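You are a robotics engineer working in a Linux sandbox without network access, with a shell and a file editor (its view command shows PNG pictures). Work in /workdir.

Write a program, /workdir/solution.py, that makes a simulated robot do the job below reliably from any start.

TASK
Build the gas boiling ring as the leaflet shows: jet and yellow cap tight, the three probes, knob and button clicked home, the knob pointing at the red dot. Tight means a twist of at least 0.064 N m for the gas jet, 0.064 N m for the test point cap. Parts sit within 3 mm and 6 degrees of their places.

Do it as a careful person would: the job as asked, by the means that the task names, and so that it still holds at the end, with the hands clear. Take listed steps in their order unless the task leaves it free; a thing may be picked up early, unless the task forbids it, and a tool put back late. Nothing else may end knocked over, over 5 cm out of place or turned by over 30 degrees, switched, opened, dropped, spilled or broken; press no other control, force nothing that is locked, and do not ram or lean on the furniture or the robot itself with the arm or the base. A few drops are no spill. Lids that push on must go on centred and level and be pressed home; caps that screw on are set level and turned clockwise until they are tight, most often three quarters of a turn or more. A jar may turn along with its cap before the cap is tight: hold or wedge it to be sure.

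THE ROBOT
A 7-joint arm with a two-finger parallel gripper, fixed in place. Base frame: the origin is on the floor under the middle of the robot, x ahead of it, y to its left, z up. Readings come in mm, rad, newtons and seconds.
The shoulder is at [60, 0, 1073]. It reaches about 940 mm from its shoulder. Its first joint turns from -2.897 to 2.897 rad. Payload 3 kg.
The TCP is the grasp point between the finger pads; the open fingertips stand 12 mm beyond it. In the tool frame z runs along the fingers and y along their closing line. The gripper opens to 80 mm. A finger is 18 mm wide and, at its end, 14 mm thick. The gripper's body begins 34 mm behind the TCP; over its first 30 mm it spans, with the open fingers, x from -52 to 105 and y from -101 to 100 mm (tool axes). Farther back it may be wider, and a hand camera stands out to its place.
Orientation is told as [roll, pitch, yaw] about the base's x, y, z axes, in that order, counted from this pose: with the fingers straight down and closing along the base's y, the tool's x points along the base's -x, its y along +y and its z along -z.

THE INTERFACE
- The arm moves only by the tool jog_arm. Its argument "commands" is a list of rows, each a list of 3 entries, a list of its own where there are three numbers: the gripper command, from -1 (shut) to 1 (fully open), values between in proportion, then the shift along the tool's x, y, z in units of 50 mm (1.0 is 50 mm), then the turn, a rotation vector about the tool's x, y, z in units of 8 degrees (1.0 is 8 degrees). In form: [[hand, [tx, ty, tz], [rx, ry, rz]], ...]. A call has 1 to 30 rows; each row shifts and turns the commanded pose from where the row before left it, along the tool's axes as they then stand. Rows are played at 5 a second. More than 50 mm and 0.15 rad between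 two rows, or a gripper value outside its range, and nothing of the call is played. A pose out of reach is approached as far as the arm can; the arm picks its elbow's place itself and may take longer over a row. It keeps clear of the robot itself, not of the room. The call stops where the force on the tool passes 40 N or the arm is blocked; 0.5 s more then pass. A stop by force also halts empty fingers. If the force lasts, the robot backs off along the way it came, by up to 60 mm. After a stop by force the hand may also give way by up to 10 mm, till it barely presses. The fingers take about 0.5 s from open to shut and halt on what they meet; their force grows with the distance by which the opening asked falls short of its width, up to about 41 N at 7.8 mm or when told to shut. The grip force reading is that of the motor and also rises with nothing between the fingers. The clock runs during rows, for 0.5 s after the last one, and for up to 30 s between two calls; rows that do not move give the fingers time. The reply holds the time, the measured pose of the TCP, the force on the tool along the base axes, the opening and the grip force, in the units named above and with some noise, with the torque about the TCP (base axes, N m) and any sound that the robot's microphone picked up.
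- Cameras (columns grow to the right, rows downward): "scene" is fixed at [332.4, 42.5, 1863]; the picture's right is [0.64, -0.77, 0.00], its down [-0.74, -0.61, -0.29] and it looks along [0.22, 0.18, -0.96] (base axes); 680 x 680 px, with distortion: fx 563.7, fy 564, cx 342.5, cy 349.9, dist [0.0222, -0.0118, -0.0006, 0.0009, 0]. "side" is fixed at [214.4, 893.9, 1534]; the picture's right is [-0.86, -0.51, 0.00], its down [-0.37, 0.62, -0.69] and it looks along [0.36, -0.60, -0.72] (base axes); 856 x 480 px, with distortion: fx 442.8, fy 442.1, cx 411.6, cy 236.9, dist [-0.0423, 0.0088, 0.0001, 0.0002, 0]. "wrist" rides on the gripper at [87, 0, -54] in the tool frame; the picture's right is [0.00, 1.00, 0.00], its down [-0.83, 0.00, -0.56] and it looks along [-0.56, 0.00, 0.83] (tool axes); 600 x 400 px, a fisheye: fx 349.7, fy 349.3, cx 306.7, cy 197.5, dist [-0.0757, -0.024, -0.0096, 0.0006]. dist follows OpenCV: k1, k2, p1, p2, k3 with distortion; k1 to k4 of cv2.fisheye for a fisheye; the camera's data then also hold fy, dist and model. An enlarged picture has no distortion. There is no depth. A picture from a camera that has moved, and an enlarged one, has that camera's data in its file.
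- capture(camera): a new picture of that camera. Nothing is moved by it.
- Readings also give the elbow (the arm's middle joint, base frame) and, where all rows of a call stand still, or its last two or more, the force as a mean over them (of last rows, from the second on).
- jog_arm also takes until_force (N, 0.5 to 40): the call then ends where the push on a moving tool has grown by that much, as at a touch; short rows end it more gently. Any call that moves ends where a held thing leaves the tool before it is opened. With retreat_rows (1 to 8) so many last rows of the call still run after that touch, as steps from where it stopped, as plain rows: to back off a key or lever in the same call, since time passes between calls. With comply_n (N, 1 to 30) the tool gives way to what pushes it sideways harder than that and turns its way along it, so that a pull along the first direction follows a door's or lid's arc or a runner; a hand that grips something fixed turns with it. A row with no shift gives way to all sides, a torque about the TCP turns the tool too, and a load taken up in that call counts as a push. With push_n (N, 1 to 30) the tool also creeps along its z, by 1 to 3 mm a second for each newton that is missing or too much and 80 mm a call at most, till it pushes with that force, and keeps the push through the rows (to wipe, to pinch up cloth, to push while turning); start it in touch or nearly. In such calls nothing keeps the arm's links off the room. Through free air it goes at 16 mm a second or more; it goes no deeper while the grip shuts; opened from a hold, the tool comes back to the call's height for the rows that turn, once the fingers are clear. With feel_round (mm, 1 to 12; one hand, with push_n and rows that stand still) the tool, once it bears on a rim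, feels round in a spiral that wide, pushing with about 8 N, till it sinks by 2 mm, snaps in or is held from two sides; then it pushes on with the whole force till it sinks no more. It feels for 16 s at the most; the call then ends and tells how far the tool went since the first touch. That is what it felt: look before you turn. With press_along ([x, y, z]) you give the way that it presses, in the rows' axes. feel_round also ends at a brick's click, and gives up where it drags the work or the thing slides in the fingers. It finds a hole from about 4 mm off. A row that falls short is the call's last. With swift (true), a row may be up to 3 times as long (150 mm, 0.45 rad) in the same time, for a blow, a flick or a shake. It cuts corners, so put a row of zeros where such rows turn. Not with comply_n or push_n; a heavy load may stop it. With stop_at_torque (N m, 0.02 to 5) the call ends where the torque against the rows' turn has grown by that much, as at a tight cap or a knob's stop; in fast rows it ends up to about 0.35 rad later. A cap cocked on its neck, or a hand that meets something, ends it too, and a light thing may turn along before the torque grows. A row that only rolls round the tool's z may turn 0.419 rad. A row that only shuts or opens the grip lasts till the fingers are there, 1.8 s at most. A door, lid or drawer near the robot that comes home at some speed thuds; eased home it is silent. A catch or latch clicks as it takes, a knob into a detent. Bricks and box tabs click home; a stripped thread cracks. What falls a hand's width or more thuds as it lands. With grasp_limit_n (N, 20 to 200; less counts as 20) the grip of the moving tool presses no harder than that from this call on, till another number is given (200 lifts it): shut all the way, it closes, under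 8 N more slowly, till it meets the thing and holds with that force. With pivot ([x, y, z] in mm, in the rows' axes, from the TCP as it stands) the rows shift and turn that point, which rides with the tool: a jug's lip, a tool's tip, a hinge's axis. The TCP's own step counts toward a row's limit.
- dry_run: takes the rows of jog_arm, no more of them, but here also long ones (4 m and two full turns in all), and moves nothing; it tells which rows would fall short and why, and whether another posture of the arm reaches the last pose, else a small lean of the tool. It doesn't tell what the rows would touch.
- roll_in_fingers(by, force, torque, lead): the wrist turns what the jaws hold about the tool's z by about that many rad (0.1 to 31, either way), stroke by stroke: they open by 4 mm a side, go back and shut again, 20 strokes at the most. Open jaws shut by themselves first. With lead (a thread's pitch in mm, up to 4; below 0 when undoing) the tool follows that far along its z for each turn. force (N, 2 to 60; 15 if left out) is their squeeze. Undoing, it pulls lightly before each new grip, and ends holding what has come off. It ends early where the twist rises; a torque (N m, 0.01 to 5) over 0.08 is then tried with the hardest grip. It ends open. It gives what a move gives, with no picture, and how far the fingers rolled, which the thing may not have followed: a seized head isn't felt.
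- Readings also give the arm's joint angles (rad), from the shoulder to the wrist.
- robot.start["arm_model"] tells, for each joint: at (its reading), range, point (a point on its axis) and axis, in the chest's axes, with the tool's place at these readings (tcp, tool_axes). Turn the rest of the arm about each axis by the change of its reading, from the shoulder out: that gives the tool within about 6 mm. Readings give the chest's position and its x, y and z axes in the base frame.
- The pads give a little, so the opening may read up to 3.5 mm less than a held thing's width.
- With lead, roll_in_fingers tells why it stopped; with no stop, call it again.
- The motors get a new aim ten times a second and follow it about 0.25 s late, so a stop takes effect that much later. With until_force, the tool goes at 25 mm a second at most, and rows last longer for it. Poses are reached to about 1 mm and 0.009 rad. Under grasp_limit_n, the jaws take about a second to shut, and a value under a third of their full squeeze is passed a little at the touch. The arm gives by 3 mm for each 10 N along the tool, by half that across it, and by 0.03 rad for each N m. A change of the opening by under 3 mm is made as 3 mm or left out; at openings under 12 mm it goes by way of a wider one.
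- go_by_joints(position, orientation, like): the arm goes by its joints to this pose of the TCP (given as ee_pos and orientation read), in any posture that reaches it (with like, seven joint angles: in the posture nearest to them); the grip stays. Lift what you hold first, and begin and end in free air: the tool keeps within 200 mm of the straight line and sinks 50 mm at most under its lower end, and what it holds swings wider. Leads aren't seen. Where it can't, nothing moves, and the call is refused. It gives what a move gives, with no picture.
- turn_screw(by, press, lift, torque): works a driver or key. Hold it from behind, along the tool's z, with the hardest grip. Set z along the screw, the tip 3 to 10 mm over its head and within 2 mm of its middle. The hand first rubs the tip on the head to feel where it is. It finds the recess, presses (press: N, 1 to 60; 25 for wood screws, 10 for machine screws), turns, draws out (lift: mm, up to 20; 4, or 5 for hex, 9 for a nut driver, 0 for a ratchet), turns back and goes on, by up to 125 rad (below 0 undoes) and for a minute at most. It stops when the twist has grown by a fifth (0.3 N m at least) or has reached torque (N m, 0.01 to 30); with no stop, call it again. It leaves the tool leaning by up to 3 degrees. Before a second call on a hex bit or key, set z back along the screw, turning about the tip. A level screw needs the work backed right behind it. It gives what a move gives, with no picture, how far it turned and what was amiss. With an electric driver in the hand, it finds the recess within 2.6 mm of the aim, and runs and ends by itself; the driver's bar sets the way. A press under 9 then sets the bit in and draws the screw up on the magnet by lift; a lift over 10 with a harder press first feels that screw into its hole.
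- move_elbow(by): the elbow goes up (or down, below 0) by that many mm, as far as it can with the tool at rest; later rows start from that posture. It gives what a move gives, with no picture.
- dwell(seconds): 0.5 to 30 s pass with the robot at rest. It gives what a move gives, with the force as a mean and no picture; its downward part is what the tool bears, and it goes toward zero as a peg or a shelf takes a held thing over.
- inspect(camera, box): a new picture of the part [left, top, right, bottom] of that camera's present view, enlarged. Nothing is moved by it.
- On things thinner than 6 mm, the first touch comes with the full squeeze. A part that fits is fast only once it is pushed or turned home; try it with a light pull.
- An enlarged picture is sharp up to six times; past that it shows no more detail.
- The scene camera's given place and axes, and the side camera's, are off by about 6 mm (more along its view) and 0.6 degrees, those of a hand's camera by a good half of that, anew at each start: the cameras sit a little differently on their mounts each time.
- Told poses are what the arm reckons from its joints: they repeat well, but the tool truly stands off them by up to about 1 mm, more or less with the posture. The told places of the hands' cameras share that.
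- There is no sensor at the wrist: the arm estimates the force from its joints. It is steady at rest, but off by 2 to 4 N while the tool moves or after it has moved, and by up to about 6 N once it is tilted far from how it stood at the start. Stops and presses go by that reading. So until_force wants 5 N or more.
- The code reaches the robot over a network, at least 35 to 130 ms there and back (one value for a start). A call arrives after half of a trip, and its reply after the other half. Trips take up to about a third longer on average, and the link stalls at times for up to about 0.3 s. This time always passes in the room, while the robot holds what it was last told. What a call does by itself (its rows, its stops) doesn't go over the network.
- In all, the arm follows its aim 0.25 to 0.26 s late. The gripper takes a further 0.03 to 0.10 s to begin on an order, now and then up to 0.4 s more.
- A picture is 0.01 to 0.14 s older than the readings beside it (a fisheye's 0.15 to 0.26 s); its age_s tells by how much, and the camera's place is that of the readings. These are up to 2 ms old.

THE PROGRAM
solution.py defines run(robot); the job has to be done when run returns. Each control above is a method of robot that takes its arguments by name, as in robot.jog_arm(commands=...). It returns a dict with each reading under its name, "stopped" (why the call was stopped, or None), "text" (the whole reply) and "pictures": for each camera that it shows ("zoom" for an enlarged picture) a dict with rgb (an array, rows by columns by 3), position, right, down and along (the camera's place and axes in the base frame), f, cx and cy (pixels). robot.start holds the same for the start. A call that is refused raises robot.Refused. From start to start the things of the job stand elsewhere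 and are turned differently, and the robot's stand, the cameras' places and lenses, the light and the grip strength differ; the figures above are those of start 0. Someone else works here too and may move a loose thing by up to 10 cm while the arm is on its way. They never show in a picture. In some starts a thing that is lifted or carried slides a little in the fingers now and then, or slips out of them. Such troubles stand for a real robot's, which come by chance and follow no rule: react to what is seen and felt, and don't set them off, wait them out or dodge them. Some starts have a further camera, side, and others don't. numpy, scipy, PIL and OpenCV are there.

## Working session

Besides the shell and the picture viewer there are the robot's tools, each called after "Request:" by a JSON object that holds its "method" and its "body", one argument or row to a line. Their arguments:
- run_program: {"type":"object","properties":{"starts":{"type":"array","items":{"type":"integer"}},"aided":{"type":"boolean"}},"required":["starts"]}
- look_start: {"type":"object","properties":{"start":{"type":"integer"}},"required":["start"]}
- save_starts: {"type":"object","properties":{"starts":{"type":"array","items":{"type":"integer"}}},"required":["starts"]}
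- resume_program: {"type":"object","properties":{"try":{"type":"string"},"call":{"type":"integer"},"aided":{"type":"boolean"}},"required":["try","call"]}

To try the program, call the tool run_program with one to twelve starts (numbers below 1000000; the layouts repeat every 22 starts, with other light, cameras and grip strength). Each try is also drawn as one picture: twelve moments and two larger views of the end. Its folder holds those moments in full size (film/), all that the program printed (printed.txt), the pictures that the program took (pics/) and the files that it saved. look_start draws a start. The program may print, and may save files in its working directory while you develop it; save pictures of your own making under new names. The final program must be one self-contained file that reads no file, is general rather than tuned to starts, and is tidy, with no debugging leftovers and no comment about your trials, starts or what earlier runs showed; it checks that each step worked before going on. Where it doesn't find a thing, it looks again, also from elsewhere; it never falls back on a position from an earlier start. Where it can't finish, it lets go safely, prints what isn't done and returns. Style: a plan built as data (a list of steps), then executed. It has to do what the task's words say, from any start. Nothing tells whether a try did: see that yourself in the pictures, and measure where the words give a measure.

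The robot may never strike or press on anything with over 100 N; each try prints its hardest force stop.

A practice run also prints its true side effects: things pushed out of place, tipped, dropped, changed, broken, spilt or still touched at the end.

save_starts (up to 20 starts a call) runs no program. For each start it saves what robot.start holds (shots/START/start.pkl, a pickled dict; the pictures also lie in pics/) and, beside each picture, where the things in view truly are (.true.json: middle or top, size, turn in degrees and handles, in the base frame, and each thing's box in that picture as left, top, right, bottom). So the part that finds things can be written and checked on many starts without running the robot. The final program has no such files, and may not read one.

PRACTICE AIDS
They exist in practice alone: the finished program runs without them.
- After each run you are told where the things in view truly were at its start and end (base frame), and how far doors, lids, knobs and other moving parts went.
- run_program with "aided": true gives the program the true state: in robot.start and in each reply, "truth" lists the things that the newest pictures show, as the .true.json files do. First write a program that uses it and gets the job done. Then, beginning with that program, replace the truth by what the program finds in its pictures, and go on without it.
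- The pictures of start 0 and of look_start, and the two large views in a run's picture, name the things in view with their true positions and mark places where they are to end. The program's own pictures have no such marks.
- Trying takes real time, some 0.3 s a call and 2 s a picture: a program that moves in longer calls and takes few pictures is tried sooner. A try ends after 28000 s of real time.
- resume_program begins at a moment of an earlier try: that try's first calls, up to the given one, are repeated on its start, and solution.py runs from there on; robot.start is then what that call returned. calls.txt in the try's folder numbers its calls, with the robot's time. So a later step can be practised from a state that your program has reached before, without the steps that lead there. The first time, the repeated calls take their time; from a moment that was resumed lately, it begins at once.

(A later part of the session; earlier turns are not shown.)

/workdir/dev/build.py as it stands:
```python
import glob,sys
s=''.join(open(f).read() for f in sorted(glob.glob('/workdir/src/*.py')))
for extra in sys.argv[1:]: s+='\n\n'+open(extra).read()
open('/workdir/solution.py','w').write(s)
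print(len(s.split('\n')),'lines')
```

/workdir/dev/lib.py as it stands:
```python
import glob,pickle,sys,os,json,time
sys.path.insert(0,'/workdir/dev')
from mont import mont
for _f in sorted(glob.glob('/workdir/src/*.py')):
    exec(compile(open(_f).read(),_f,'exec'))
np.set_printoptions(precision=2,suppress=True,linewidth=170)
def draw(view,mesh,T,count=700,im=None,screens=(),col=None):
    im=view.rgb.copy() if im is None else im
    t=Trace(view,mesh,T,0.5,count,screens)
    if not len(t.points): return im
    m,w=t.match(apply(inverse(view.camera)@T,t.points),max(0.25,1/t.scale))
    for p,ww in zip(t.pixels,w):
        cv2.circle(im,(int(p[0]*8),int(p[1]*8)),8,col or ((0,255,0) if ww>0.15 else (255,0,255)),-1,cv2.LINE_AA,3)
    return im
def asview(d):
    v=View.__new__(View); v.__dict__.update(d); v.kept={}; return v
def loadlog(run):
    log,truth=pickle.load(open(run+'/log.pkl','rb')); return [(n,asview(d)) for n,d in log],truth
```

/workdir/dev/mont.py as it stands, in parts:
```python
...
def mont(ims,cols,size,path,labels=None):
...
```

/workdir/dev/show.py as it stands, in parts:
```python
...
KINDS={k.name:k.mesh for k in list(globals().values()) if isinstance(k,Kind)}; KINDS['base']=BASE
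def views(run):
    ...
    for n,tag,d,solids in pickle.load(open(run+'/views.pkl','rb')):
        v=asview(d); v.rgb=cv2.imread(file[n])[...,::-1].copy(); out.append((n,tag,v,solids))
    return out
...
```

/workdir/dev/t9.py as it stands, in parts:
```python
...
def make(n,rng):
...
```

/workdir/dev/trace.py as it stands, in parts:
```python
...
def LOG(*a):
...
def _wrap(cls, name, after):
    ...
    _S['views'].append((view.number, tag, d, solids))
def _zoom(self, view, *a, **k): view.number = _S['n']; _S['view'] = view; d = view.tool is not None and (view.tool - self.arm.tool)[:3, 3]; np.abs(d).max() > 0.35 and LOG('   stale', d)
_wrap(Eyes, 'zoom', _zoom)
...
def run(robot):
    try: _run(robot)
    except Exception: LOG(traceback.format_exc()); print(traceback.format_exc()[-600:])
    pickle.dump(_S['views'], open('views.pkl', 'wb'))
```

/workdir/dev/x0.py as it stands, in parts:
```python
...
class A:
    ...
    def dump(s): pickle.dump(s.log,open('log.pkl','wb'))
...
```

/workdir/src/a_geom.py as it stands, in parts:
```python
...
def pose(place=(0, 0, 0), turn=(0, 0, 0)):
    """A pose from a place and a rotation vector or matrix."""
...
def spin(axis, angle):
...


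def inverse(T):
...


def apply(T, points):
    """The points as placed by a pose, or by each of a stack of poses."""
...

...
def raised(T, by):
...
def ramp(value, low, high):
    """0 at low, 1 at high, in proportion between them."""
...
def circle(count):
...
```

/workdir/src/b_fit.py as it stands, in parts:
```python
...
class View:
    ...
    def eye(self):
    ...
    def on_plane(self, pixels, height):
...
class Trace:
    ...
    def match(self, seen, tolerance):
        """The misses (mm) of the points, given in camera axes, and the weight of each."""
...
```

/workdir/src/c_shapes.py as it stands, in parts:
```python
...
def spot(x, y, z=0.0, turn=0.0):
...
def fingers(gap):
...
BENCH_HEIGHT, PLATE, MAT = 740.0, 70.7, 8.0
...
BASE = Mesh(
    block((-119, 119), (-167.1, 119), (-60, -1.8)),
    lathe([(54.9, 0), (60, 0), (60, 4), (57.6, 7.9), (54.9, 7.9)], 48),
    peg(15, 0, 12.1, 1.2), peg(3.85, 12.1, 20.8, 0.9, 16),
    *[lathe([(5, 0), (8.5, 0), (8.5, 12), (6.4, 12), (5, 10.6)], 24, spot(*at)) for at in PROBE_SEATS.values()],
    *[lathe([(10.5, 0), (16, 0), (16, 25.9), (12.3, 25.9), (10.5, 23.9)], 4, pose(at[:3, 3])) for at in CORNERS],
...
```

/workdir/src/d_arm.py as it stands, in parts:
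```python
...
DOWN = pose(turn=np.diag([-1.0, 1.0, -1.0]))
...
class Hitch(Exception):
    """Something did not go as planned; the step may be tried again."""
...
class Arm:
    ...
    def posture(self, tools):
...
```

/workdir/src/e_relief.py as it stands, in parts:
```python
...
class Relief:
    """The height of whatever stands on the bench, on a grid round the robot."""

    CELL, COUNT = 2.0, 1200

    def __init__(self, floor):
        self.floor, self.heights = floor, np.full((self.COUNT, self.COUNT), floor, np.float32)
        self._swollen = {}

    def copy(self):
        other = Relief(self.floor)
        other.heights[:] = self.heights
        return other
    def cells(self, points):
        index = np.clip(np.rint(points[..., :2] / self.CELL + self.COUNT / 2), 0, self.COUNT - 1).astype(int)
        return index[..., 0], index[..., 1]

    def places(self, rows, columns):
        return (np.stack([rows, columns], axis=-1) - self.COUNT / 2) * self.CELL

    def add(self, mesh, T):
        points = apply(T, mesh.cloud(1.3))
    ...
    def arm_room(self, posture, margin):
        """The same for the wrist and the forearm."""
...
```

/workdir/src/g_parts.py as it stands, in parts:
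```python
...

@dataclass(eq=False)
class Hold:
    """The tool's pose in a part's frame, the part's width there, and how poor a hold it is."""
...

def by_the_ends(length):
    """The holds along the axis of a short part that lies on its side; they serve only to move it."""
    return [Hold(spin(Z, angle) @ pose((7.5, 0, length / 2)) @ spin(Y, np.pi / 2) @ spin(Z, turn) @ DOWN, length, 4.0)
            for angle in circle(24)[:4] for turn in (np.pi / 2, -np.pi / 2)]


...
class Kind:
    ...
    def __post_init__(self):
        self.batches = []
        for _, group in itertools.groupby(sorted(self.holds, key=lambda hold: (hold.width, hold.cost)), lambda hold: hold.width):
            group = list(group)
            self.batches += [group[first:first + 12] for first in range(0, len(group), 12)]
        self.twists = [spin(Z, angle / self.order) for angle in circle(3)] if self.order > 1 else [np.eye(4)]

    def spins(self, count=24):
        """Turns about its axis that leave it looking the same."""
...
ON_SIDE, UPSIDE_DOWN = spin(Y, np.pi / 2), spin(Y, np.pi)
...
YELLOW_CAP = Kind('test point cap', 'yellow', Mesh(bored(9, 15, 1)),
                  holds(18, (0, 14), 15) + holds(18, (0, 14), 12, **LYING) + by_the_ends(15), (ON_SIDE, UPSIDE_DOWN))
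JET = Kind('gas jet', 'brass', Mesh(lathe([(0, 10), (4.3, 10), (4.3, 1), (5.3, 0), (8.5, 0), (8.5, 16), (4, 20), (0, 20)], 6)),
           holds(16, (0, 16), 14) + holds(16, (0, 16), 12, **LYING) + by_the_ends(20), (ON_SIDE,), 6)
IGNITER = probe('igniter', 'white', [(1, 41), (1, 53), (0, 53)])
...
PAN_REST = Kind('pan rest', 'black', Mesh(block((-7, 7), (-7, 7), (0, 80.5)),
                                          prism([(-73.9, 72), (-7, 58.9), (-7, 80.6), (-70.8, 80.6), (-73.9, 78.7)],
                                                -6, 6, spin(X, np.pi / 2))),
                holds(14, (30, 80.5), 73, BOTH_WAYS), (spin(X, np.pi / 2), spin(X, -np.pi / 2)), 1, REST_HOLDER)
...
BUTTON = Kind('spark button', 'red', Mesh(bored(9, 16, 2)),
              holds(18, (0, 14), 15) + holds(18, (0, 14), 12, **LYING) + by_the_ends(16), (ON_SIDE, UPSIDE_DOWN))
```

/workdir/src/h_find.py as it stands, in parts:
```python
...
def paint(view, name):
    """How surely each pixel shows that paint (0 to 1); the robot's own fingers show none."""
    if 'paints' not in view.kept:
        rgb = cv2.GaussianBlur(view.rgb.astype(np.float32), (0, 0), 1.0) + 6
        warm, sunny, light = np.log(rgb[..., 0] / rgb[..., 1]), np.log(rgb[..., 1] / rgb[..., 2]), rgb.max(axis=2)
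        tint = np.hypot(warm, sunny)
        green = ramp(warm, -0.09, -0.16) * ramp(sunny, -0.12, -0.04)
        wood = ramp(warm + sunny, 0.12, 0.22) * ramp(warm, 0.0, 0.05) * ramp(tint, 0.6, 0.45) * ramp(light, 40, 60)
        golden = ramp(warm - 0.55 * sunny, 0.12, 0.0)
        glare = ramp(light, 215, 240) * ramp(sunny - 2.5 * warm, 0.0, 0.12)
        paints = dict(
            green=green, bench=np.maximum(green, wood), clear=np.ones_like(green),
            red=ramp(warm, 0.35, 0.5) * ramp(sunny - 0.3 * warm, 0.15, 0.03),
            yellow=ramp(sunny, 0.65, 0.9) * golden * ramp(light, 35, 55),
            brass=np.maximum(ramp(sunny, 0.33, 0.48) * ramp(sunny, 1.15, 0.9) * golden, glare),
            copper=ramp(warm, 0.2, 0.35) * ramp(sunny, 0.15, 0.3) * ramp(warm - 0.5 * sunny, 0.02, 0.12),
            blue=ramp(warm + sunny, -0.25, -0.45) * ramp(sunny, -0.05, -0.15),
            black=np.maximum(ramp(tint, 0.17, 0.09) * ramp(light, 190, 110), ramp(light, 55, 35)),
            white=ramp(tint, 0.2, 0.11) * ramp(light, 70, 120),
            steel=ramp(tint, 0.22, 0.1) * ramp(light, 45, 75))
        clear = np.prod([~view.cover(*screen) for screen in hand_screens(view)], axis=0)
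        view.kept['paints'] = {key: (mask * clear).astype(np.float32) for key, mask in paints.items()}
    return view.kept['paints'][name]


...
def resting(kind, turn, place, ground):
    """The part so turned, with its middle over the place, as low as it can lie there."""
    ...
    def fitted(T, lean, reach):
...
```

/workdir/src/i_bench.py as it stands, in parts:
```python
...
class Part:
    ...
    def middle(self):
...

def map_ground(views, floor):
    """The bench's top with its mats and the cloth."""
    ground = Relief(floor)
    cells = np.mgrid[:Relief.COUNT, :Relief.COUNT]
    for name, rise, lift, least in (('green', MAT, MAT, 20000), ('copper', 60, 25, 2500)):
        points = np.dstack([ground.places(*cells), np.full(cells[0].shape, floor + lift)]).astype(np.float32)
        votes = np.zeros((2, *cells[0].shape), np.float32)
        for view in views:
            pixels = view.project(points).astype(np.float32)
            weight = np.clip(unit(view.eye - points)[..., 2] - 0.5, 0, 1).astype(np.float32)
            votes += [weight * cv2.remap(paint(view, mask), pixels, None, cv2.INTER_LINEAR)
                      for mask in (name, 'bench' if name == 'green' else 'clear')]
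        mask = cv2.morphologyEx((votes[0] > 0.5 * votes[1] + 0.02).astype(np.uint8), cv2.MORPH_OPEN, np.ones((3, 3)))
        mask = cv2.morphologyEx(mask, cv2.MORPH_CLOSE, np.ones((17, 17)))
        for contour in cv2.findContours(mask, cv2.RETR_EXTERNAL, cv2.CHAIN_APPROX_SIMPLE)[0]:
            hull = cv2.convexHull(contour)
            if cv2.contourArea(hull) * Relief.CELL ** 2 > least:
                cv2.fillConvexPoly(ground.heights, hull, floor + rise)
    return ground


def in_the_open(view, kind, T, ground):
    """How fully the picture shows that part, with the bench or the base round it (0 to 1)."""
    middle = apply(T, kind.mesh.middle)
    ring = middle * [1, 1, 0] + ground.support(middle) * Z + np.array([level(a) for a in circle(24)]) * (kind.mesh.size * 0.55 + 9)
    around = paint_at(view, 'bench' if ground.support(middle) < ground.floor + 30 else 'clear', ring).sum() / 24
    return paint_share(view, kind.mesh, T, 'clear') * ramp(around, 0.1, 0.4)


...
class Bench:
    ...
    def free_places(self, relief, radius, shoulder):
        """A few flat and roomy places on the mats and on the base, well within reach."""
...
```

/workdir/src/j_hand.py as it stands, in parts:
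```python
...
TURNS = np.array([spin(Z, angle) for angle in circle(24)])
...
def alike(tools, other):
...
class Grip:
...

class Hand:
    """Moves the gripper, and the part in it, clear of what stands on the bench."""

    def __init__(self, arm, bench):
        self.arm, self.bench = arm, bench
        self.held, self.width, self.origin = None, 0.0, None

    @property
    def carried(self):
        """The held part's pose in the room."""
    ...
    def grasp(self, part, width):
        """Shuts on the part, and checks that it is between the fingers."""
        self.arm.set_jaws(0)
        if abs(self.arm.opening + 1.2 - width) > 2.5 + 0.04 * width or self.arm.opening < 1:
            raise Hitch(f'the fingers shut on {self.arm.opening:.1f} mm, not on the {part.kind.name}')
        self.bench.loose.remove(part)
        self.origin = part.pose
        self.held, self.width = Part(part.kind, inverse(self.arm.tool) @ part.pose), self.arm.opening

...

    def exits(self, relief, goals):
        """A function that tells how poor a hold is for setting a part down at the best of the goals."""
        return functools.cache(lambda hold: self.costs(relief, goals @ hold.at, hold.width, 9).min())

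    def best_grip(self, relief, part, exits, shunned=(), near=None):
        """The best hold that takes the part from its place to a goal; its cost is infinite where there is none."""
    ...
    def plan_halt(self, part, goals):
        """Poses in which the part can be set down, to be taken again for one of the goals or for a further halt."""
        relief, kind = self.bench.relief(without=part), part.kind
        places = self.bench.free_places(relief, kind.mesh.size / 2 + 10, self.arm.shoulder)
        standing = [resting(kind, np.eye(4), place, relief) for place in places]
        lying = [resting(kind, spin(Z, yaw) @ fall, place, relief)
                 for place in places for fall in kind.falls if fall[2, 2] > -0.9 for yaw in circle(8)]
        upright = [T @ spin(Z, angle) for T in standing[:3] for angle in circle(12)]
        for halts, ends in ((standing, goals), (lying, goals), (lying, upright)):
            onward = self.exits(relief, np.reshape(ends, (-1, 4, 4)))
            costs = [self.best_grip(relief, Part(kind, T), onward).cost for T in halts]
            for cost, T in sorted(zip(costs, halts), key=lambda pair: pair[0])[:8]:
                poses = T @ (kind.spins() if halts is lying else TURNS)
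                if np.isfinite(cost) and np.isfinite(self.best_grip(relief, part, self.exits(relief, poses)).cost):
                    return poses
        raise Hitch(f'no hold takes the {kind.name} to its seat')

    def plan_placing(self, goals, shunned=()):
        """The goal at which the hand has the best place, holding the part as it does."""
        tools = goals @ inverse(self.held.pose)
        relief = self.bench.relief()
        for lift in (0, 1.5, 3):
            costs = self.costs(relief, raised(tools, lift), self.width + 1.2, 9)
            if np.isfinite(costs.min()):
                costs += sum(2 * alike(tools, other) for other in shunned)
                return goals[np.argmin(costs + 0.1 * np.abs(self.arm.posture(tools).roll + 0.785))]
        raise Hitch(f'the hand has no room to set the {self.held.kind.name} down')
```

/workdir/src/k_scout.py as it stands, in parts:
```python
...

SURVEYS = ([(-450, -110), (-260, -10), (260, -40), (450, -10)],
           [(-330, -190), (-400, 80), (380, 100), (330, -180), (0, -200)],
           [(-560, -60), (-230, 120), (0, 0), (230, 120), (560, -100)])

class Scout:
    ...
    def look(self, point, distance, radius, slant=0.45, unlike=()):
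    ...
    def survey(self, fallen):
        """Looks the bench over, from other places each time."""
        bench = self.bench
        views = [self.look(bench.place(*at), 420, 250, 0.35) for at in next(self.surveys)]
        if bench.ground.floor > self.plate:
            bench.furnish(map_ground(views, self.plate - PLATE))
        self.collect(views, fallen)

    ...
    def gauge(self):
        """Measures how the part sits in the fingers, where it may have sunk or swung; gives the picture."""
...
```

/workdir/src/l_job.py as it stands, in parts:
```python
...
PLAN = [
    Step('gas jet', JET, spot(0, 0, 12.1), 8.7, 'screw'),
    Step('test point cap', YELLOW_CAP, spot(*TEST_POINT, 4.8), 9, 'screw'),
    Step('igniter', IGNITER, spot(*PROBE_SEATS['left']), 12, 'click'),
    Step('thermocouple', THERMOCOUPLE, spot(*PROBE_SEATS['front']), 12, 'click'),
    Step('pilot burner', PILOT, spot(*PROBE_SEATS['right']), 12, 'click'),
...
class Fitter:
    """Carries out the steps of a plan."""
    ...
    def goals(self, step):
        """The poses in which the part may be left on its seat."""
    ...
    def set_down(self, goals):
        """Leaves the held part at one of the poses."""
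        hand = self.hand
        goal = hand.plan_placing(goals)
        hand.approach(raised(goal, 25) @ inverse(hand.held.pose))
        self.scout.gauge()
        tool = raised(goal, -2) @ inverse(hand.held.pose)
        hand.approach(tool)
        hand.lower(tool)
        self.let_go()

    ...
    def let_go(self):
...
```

```bash
cd /workdir && python - <<'E'
p='src/i_bench.py'; s=open(p).read()
old=s[s.index("def map_ground"):s.index("def in_the_open")]
new='''def from_above(views, masks, height):
    """The masks of the pictures as they fall on a level, on the grid of a height map."""
    corners = Relief.places(*np.array([[0, 0, 1, 1], [0, 1, 0, 1]]) * 100 + Relief.COUNT // 2)
    for view, mask in zip(views, masks):
        to_camera = inverse(view.camera)
        origin = apply(to_camera, (*Relief.places(0, 0), height))
        lens = np.array([[view.f, 0, view.middle[0]], [0, view.f, view.middle[1]], [0, 0, 1]])
        warp = lens @ np.c_[to_camera[:3, 1::-1] * Relief.CELL, origin]
        yield cv2.warpPerspective(mask, warp, (Relief.COUNT, Relief.COUNT), flags=cv2.INTER_LINEAR | cv2.WARP_INVERSE_MAP)


def patches(mask, least):
    """The outlines of the mask's patches of at least that area."""
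    mask = cv2.morphologyEx(mask.astype(np.uint8), cv2.MORPH_OPEN, np.ones((3, 3)))
    mask = cv2.morphologyEx(mask, cv2.MORPH_CLOSE, np.ones((17, 17)))
    return [line for line in cv2.findContours(mask, cv2.RETR_EXTERNAL, cv2.CHAIN_APPROX_SIMPLE)[0] if cv2.contourArea(line) > least]


def cloth_in(view, floor):
    """1 where the picture shows the bundle of cloth, and far below 0 where it surely shows something else."""
    outline = np.zeros(view.rgb.shape[:2], np.float32)
    scale = view.scale(view.on_plane(view.size / 2, floor))
    lines = patches(paint(view, 'copper') > 0.5, 4000 * scale ** 2)
    if lines:
        cv2.fillConvexPoly(outline, cv2.convexHull(np.vstack(lines)), 1)
    return outline - 10 * (1 - outline) * np.maximum(paint(view, 'bench'), paint(view, 'clear') - paint(view, 'steel'))


def map_ground(views, floor):
    """The bench's top with its mats and the cloth."""
    ground = Relief(floor)
    green, bench = (sum(from_above(views, [paint(view, name) for view in views], floor + MAT)) for name in ('green', 'bench'))
    for line in patches(green > 0.5 * bench + 0.02, 20000 / Relief.CELL ** 2):
        cv2.fillConvexPoly(ground.heights, cv2.convexHull(line), floor + MAT)
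    masks = [cloth_in(view, floor) for view in views]
    for height in floor + np.arange(10, 150, 10):
        for line in patches(sum(from_above(views, masks, height)) > 0.5, 1000 / Relief.CELL ** 2):
            cv2.fillPoly(ground.heights, [line], height + 5)
    return ground


'''
new=new.replace("    corners = Relief.places(*np.array([[0, 0, 1, 1], [0, 1, 0, 1]]) * 100 + Relief.COUNT // 2)\n","").replace("(*Relief.places(0, 0), height)","(Relief.CORNER, Relief.CORNER, height)")
s=s.replace(old,new); open(p,'w').write(s)
p='src/e_relief.py'; s=open(p).read()
s=s.replace("    CELL, COUNT = 2.0, 1200\n","    CELL, COUNT, CORNER = 2.0, 1200, -1200.0\n").replace("np.rint(points[..., :2] / self.CELL + self.COUNT / 2)","np.rint((points[..., :2] - self.CORNER) / self.CELL)")
s=s.replace('''    def places(self, rows, columns):
        return (np.stack([rows, columns], axis=-1) - self.COUNT / 2) * self.CELL

''','')
open(p,'w').write(s)
p='src/g_parts.py'; s=open(p).read()
old=s[s.index("def by_the_ends"):s.index("@dataclass(eq=False)\nclass Kind")]
new='''def anyhow(width, length):
    """The holds from any side on a short part that lies; they serve to move it out of a tight place."""
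    found = []
    for roll, yaw, lean in itertools.product(circle(24)[:4], circle(24), np.radians([0, -15, 15, -30, 30, -45, 45])):
        tool = spin(Z, yaw) @ spin(Y, lean) @ DOWN @ pose(-6 * Z)
        tool = raised(tool, -4.8 - apply(tool, fingers(0).corners)[:, 2].min())
        found.append(Hold(spot(0, 0, length / 2, roll) @ ON_SIDE @ tool, round(abs(np.cos(yaw)) * width + abs(np.sin(yaw)) * length),
                          8 + 3 * abs(np.sin(2 * yaw)) + 2 * lean ** 2))
    return found


'''
s=s.replace(old,new).replace("by_the_ends(15)","anyhow(18, 15)").replace("by_the_ends(20)","anyhow(16, 19)").replace("by_the_ends(16)","anyhow(18, 16)")
s=s.replace('''            self.batches += [group[first:first + 12] for first in range(0, len(group), 12)]
''','''            self.batches += [tuple(group[first:first + 12]) for first in range(0, len(group), 12)]
        self.batches.sort(key=lambda batch: batch[0].cost)
        self.narrowest = min(hold.width for hold in self.holds)
''')
open(p,'w').write(s)

p='src/j_hand.py'; s=open(p).read()
old=s[s.index("    def exits"):s.index("    def plan_placing")]
new='''    def entries(self, relief, part, shunned=(), near=None):
        """A function that gives, for a batch of holds, the best tool pose to take the part with each, and its cost."""
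        @functools.cache
        def judge(batch):
            tools = np.array([part.pose @ part.kind.spins() @ hold.at for hold in batch])
            costs = self.costs(relief, tools, batch[0].width, 16) + [[hold.cost] for hold in batch]
            costs += sum(2 * alike(tools, other) for other in shunned)
            if near is not None:
                costs += np.linalg.norm((tools - near)[..., :3, :3], axis=(-2, -1))
            return tools[np.arange(len(batch)), costs.argmin(axis=1)], costs.min(axis=1)
        return judge

    def exits(self, relief, goals):
        """A function that tells how poor each hold of a batch is for setting a part down at the best of the goals."""
        return functools.cache(lambda batch: self.costs(
            relief, np.array([goals @ hold.at for hold in batch]), batch[0].width, 9).min(axis=1))

    def plan_grip(self, part, goals, shunned=(), near=None):
        relief = self.bench.relief(without=part)
        return best_grip(part.kind, self.entries(relief, part, shunned, near), self.exits(relief, goals))

    def plan_halt(self, part, goals):
        """Poses in which the part can be set down, to be taken again for one of the goals or for a further halt."""
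        relief, kind = self.bench.relief(without=part), part.kind
        here, onward = self.entries(relief, part), self.exits(relief, goals)
        places = self.bench.free_places(relief, kind.mesh.size / 2 + 10, self.arm.shoulder)
        standing = [resting(kind, np.eye(4), place, relief) for place in places]
        lying = [resting(kind, spin(Z, yaw) @ fall, place, relief)
                 for place in places for fall in kind.falls if fall[2, 2] > -0.9 for yaw in circle(8)]
        to_stand = self.exits(relief, np.reshape([T @ TURNS[::2] for T in standing[:3]], (-1, 4, 4)))
        for halts, exits in ((standing, onward), (lying, onward), (lying, to_stand)):
            costs = [best_grip(kind, self.entries(relief, Part(kind, T)), exits).cost for T in halts]
            for cost, T in sorted(zip(costs, halts), key=lambda pair: pair[0])[:16]:
                poses = T @ (kind.spins() if halts is lying else TURNS)
                if np.isfinite(cost) and np.isfinite(best_grip(kind, here, self.exits(relief, poses), True).cost):
                    return poses
        raise Hitch(f'no hold takes the {kind.name} to its seat')

'''
s=s.replace(old,new)
s=s.replace('''class Hand:
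''','''def best_grip(kind, entries, exits):
    """The best hold that takes a part from its place to a goal; its cost is infinite where there is none."""
    best = Grip(np.inf)
    for batch in kind.batches:
        if batch[0].cost < best.cost and np.isfinite(exits(batch)).any():
            tools, costs = entries(batch)
            costs = costs + exits(batch)
            if costs.min() < best.cost:
                best = Grip(costs.min(), batch[0].width, tools[np.argmin(costs)])
    return best


class Hand:
''').replace("self.exits(relief, poses), True)","self.exits(relief, poses))")
s=s.replace('''        if abs(self.arm.opening + 1.2 - width) > 2.5 + 0.04 * width or self.arm.opening < 1:
''','''        if not max(0.96 * part.kind.narrowest - 3.7, 1) < self.arm.opening < 1.04 * width + 1.3:
''')
open(p,'w').write(s)
p='src/k_scout.py'; s=open(p).read()
s=s.replace('''SURVEYS = ([(-450, -110), (-260, -10), (260, -40), (450, -10)],
           [(-330, -190), (-400, 80), (380, 100), (330, -180), (0, -200)],
           [(-560, -60), (-230, 120), (0, 0), (230, 120), (560, -100)])''','''SURVEYS = ([(-450, -110, 0.35), (-260, -10, 0.35), (260, -40, 0.35), (450, -50, 0.35), (500, 90, 0)],
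           [(-330, -190, 0.35), (-400, 80, 0.35), (380, 100, 0.2), (330, -180, 0.35), (0, -200, 0.35)],
           [(-560, -60, 0.35), (-230, 120, 0.2), (0, 0, 0.2), (230, 120, 0.2), (560, -100, 0.35)])''')
s=s.replace("self.look(bench.place(*at), 420, 250, 0.35) for at in next(self.surveys)]","self.look(bench.place(right, away), 420, 250, slant) for right, away, slant in next(self.surveys)]")
open(p,'w').write(s)
p='src/l_job.py'; s=open(p).read()
s=s.replace('''        self.scout.gauge()
        tool = raised(goal, -2)''','''        if goal[2, 2] > 0.9:
            self.scout.gauge()
        tool = raised(goal, -2)''')
open(p,'w').write(s)
E
cat > dev/t11.py <<'E'
from show import *
ims=[]
for run in sys.argv[1:]:
    V=views(run); T=[v for n,t,v,s in V if t=='tile']; T=list({v.number:v for v in T}.values())[:5]
    t=time.time(); g=map_ground(T,740); print(time.time()-t)
    base=[s for n,t,v,s in V if t=='cal'][0][0][1]; g.add(BASE,base)
    for n,P in [s for n,t,v,s in V if t=='tile'][0]: g.add(KINDS[n],P)
    i,j=g.cells(base[:3,3]); h=g.heights[i-350:i+350,j-450:j+450][::-1,::-1]
    ims.append(cv2.applyColorMap((np.sqrt(np.clip(h-738,0,200)/200)*255).astype(np.uint8),cv2.COLORMAP_TURBO)[...,::-1].copy())
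cv2.imwrite('v/a.png',cv2.resize(np.hstack(ims)[...,::-1],None,fx=.7,fy=.7))
E
python dev/t11.py runs/019_start0 runs/019_start3
```

```text
Traceback (most recent call last):
  File "/workdir/dev/t11.py", line 5, in <module>
    t=time.time(); g=map_ground(T,740); print(time.time()-t)
                     ~~~~~~~~~~^^^^^^^
  File "/workdir/src/i_bench.py", line 103, in map_ground
    cv2.fillPoly(ground.heights, [line], height + 5)
    ~~~~~~~~~~~~^^^^^^^^^^^^^^^^^^^^^^^^^^^^^^^^^^^^
cv2.error: OpenCV(4.12.0) :-1: error: (-5:Bad argument) in function 'fillPoly'
> Overload resolution failed:
>  - Scalar value for argument 'color' is not numeric
>  - Scalar value for argument 'color' is not numeric
```

View /workdir/v/a.png

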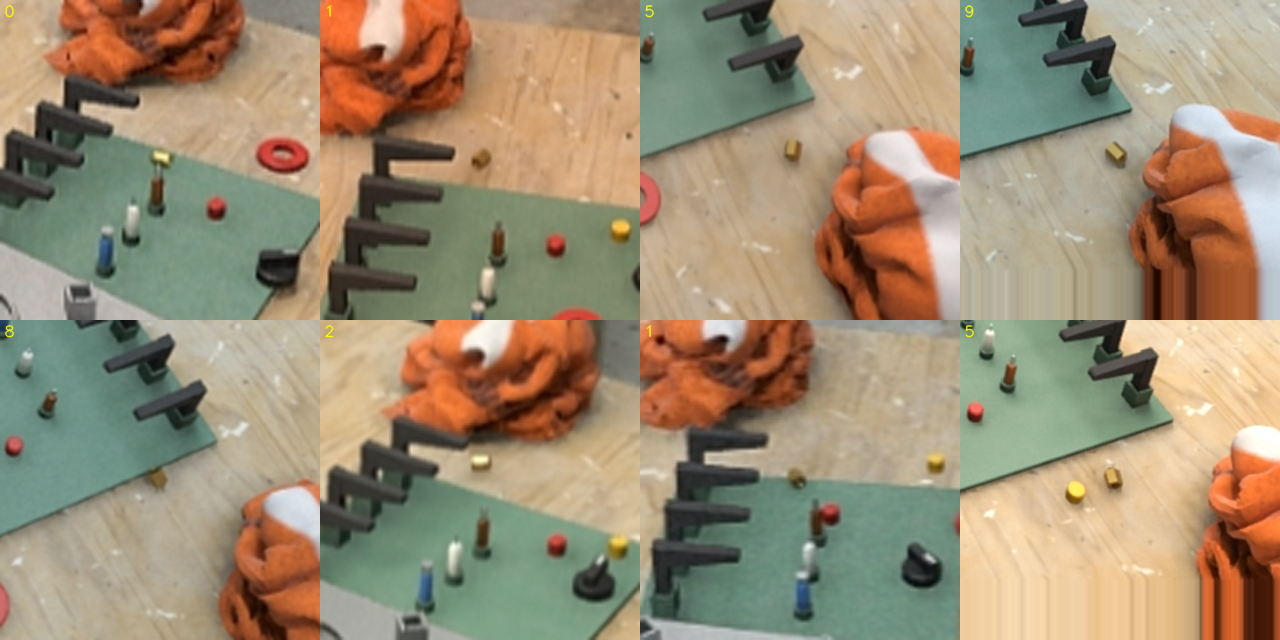

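```bash
cd /workdir && sed -i 's/cv2.fillPoly(ground.heights, \[line\], height + 5)/cv2.fillPoly(ground.heights, [line], float(height + 5))/' src/i_bench.py && python dev/t11.py runs/019_start0 runs/019_start3
```

```text
0.8302650451660156
0.734713077545166Traceback (most recent call last):
  File "/workdir/dev/t11.py", line 10, in <module>
    cv2.imwrite('v/a.png',cv2.resize(np.hstack(ims)[...,::-1],None,fx=.7,fy=.7))
                                     ~~~~~~~~~^^^^^
    return _nx.concatenate(arrs, 1, dtype=dtype, casting=casting)
           ~~~~~~~~~~~~~~~^^^^^^^^^^^^^^^^^^^^^^^^^^^^^^^^^^^^^^^
ValueError: all the input array dimensions except for the concatenation axis must match exactly, but along dimension 0, the array at index 0 has size 603 and the array at index 1 has size 669
```

View /workdir/v/a.png

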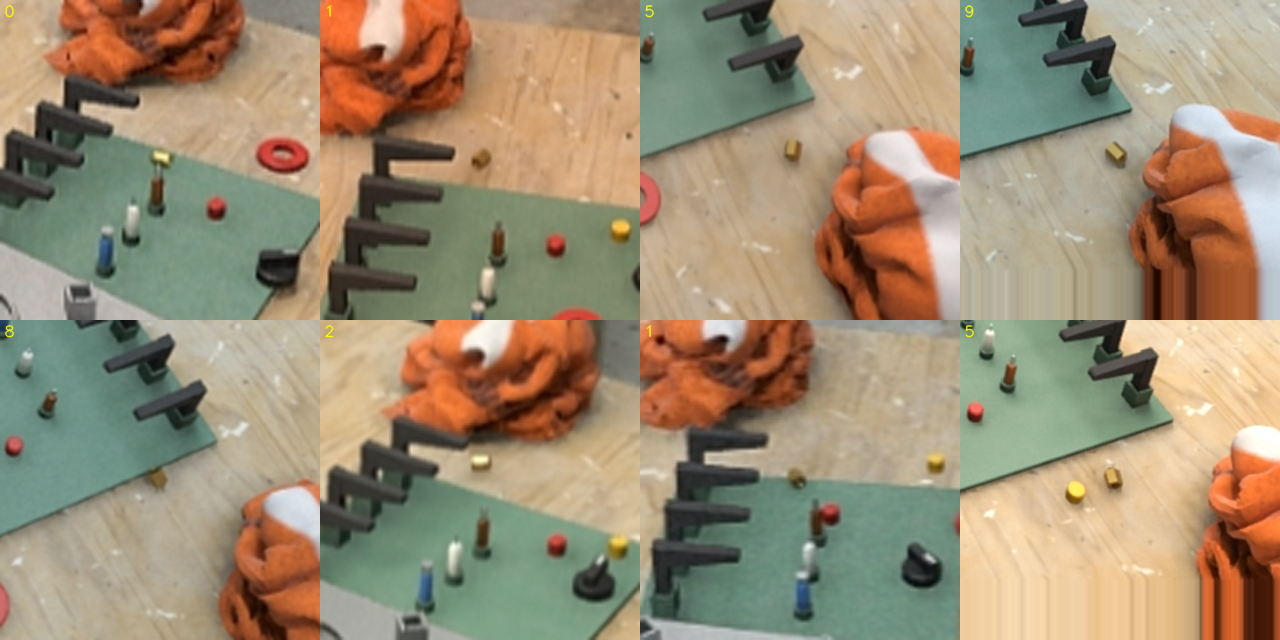

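```bash
cd /workdir && sed -i 's/h=g.heights\[i-350:i+350,j-450:j+450\]\[::-1,::-1\]/h=g.heights[i-200:i+200,j-400:j+330][::-1,::-1]/; s/np.hstack(ims)\[...,::-1\],None,fx=.7,fy=.7/np.vstack(ims)[...,::-1],None,fx=.9,fy=.9/' dev/t11.py && python dev/t11.py runs/019_start0 runs/019_start3 && python dev/t9.py 0 11
```

```text
0.5688273906707764
0.6932668685913086
0 NONE - 0.9 1.1 0.4 2.1 1.2 1.2 1.7 0.4 1.8 0.4 NONE 2.3 0.6 0.6 70s
11 NONE - 1.0 1.1 0.4 1.7 2.6 1.0 1.7 0.4 0.7 1.0 NONE NONE 0.5 0.6 71s
```

View /workdir/v/a.png

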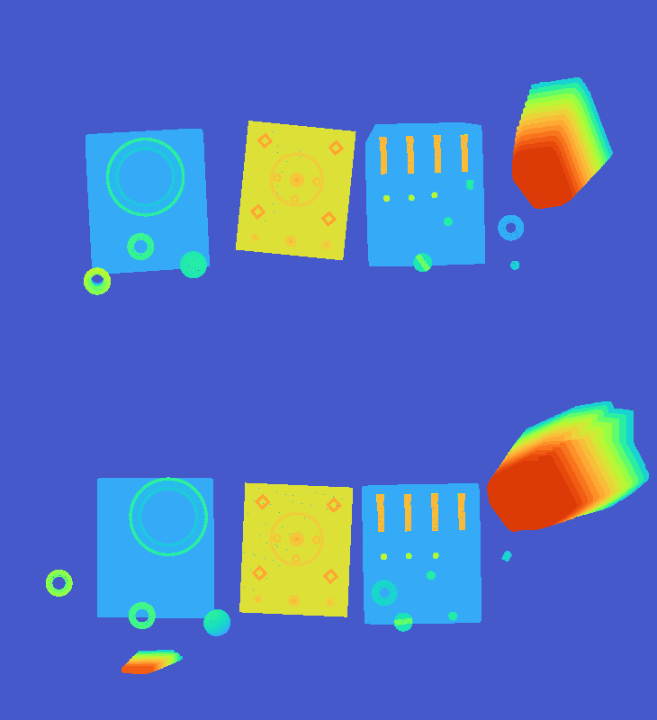

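```bash
cd /workdir && cat > dev/t12.py <<'E'
from t9 import *
from show import views
ims=[]
for run in ('runs/019_start3','runs/019_start0'):
  for n,t,v,s in views(run):
    if t=='tile':
        m=cloth_in(v,740); im=v.rgb.copy(); im[m>0.5]=im[m>0.5]//2+np.uint8([0,0,120]); ims.append(im)
mont(ims,4,300,'v/a.png',['']*len(ims))
for n in (0,11):
    F=make(n,None); b,h=F.bench,F.hand
    for step in PLAN[:9]:
        b.loose=[p for p in b.loose if p.kind is not step.kind]; b.fitted[step]=step.seat
    parts=[p for p in b.loose if p.kind is PAN_REST]
    print(n,[p.pose[:3,3].round() for p in parts],b.leaflet[0][:3,3])
    for step in PLAN[9:13]:
        g=F.goals(step); tools=np.array([g[0]@hd.at for hd in PAN_REST.holds]); P=F.arm.posture(tools); r=b.relief()
        print(g[0][:3,3].round(),[round(h.plan_grip(p,g).cost,1) for p in parts],np.isfinite(P.strain).sum(),(r.arm_room(P,2)>.7).sum(),np.isfinite(h.costs(r,tools,14,9)).sum(),len(tools), P.roll[[0,1]])
    for p in parts:
        tools=np.array([p.pose@hd.at for hd in PAN_REST.holds]); P=F.arm.posture(tools); c=h.costs(b.relief(p),tools,14,16)
        print('  ',np.isfinite(c[0::2]).sum(),np.isfinite(c[1::2]).sum(),np.isfinite(P.strain[0::2]).sum(),np.isfinite(P.strain[1::2]).sum())
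E
python dev/t12.py
```

```text
0 [array([782.,  46., 748.]), array([784., -14., 748.]), array([786., -74., 748.]), array([ 787., -134.,  748.])] [883.19 280.09 740.01]
[764. 149. 811.] [np.float64(0.4), np.float64(0.4), np.float64(1.9), inf] 208 286 184 286 [ 2.18 -2.22]
[781. 307. 811.] [np.float64(0.9), np.float64(0.9), np.float64(1.8), inf] 117 280 66 286 [ 0.72 -3.42]
[623. 323. 811.] [np.float64(0.4), np.float64(0.4), np.float64(1.7), inf] 247 286 197 286 [-2.36  2.32]
[607. 166. 811.] [np.float64(0.6), np.float64(0.9), np.float64(2.1), inf] 201 286 151 286 [-3.41  0.12]
   65 54 78 70
   72 72 78 78
   46 33 78 65
   0 0 78 58
11 [array([779.,  41., 748.]), array([783., -19., 748.]), array([786., -78., 748.]), array([ 790., -138.,  748.])] [891.64 269.87 740.11]
[763. 161. 811.] [np.float64(0.4), np.float64(0.4), np.float64(0.4), inf] 208 286 184 286 [ 2.18 -2.27]
[763. 319. 811.] [np.float64(0.7), np.float64(0.7), np.float64(0.7), inf] 117 282 67 286 [ 0.85 -3.5 ]
[605. 319. 811.] [np.float64(0.4), np.float64(0.4), np.float64(0.4), inf] 247 286 197 286 [-2.41  2.35]
[605. 161. 811.] [np.float64(0.7), np.float64(1.0), np.float64(1.3), inf] 195 286 145 286 [-3.47  0.18]
   72 72 78 78
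   72 72 78 78
   72 59 78 65
   0 0 78 61
```

View /workdir/v/a.png

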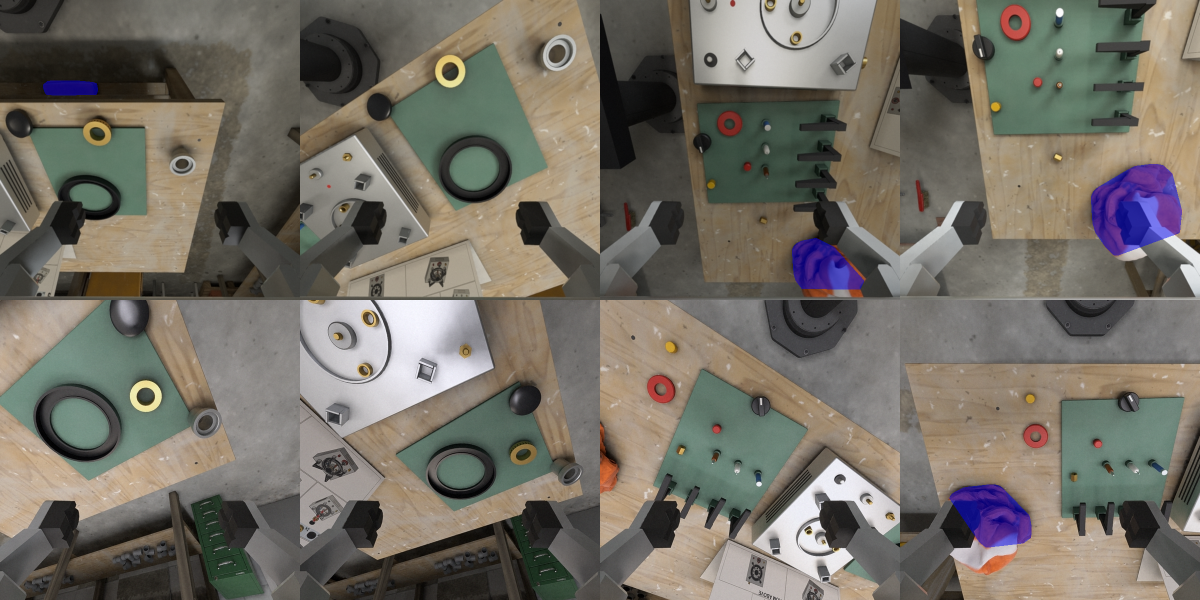

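```bash
cd /workdir && cat > dev/t12.py <<'E'
from show import *
for run in ('runs/019_start3','runs/019_start0'):
  for n,t,v,s in views(run):
    if t=='tile':
        m=(cloth_in(v,740)>0.5)&(paint(v,'copper')>0.5)
        if m.any():
            c=cv2.GaussianBlur(v.rgb.astype(np.float32),(0,0),1)[m]+6
            print(n,*[np.percentile(x,[5,25,50,95]) for x in (np.log(c[:,0]/c[:,1]),np.log(c[:,1]/c[:,2]),c.max(1))])
E
python dev/t12.py
```

```text
16 [0.37 0.59 0.84 0.91] [0.31 0.43 0.76 0.91] [29.46 38.68 41.46 49.95]
20 [0.52 0.66 0.71 0.93] [0.31 0.51 0.62 0.79] [ 39.78  76.39 103.1  163.01]
22 [0.46 0.6  0.66 0.77] [0.31 0.46 0.59 0.74] [ 85.08 141.58 183.47 234.58]
23 [0.52 0.65 0.69 0.9 ] [0.3  0.47 0.57 0.73] [ 50.02  98.85 149.44 203.48]
```

```bash
cd /workdir && python - <<'E'
p='src/i_bench.py'; s=open(p).read()
s=s.replace('''    lines = patches(paint(view, 'copper') > 0.5, 4000 * scale ** 2)
''','''    lines = patches(paint(view, 'orange') > 0.5, 2500 * scale ** 2)
''').replace('''    return outline - 10 * (1 - outline) * np.maximum(paint(view, 'bench'), paint(view, 'clear') - paint(view, 'steel'))
''','''    other = np.maximum(paint(view, 'bench'), paint(view, 'clear') - paint(view, 'steel') - paint(view, 'copper'))
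    return outline - 10 * (1 - outline) * other
''').replace('''        for line in patches(sum(from_above(views, masks, height)) > 0.5, 1000 / Relief.CELL ** 2):
            cv2.fillPoly(ground.heights, [line], float(height + 5))
''','''        lines = patches(sum(from_above(views, masks, height)) > 0.5, 1000 / Relief.CELL ** 2)
        cv2.fillPoly(ground.heights, sorted(lines, key=cv2.contourArea)[-1:], float(height + 5))
''')
open(p,'w').write(s)
p='src/h_find.py'; s=open(p).read()
s=s.replace('''            blue=ramp''','''            orange=ramp(warm, 0.4, 0.5) * ramp(sunny, 0.25, 0.35) * ramp(light, 50, 70),
            blue=ramp''')
open(p,'w').write(s)
p='dev/trace.py'; s=open(p).read()
s=s.replace("; d = view.tool is not None and (view.tool - self.arm.tool)[:3, 3]; np.abs(d).max() > 0.35 and LOG('   stale', d)","")
s=s.replace("    pickle.dump(_S['views'], open('views.pkl', 'wb'))","""    pickle.dump(_S['views'], open('views.pkl', 'wb'))
def _prepared(self, r):
    b = self.bench
    pickle.dump(dict(base=b.base, leaflet=b.leaflet, floor=b.ground.floor, heights=b.ground.heights.astype(np.float16), loose=[(p.kind.name, p.pose) for p in b.loose]), open('bench.pkl', 'wb'))
_wrap(Fitter, 'prepare', _prepared)""")
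open(p,'w').write(s)
E
cat > dev/first.py <<'E'
_perform = Fitter.perform
Fitter.perform = lambda self, step: step is PLAN[0] and _perform(self, step)
Fitter.screw = lambda self, step, height: self.let_go()
Fitter.confirm = lambda self, step: None
ATTEMPTS = 3
E
python dev/t11.py runs/019_start0 >/dev/null && python dev/build.py dev/trace.py dev/first.py && python -c "import solution" ; rm -f trace.txt; grep -n "stale" runs/019_start3/trace.txt | wc -l; cat > /tmp/x.py <<'E'
import re
L=open('/workdir/runs/019_start3/trace.txt').read().split('\n')
print('\n'.join(l[:170] for l in L if re.match(r'\[(2[0-3]\d)\]',l) and int(l[1:4])>207))
E
python /tmp/x.py
```

```text
1830 lines
79
[209]    stale [-0.9  0.3  0. ]
[209]   refine spill ring True 0.51 at [612.  467.1 757.2] tilt 0 err [-1.   1.1  0.2] truetilt 0
[209]   plan cost 1.3 at [-21.8 -81.4  22.5] hold lean 0 tool x [-0.7 -0.7 -0. ] z [ 0.  0. -1.]
[212]    stale [-0.3  0.4 -0.2]
[212]   refine spill ring True 0.44 at [612.1 467.3 757.5] tilt 0 err [-0.9  1.3  0.5] truetilt 0
[212]   plan cost 1.4 at [ 42.1 -73.   22.5] hold lean 0 tool x [-0.7 -0.7 -0. ] z [ 0.  0. -1.]
[215]    stale [-0.3  0.7 -0.1]
[215]   refine spill ring True 0.44 at [611.8 467.3 757.5] tilt 0 err [-1.2  1.3  0.5] truetilt 0
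[215]   plan cost 1.4 at [-21.8 -81.4  22.5] hold lean 0 tool x [-0.8 -0.6 -0. ] z [ 0.  0. -1.]
[220]   lower -0.6 [0.2 0. ] F [-0.1, 0.2, -0.5]
[221]    MOVED spill ring [3. 2. 0.] tilt 0 0
[221]   grasp 2.5/4.2 [ 0.2 84.5 21.7]
[225]    stale [-0.6  0.6 -0. ]
[225]   gauge [-3.1 -1.2  2.7] [ 1.9 -0.1  2.1] 0.23 0.39 n45 at [564.2 184.5 876.6] tilt 2 err [-0.8  0.5  0.6] truetilt 2
[225]      base 0.33 [-0.5 -0.2 -0.2]
[231]   lower 0.1 [0.1 0. ] F [-1.4, -1.1, -0.2]
[232]    stale [-0.6  0.5  0.1]
[232]   gauge [ 0.1 -0.3  0.4] [0.1 0.3 0.1] 0.36 0.36 n45 at [562.2 181.7 831.8] tilt 0 err [-0.8  0.7  0.8] truetilt 0
[232]      base 0.35 [ 0.2 -0.  -0.1]
[236]   lower 2.2 [0.  0.4] F [-0.8, -0.5, 3.7]
[236]   offer 0.2
[239]    stale [-0.7  0.3  0.1]
[239]      base 0.34 [-0.3 -0.2 -0.5]
[239]   seat spill ring [-0.7 -0.7  0. ] [0.2 0.2 0.3] 0.41
[239] STEP spill ring True clock 572 real 831
```

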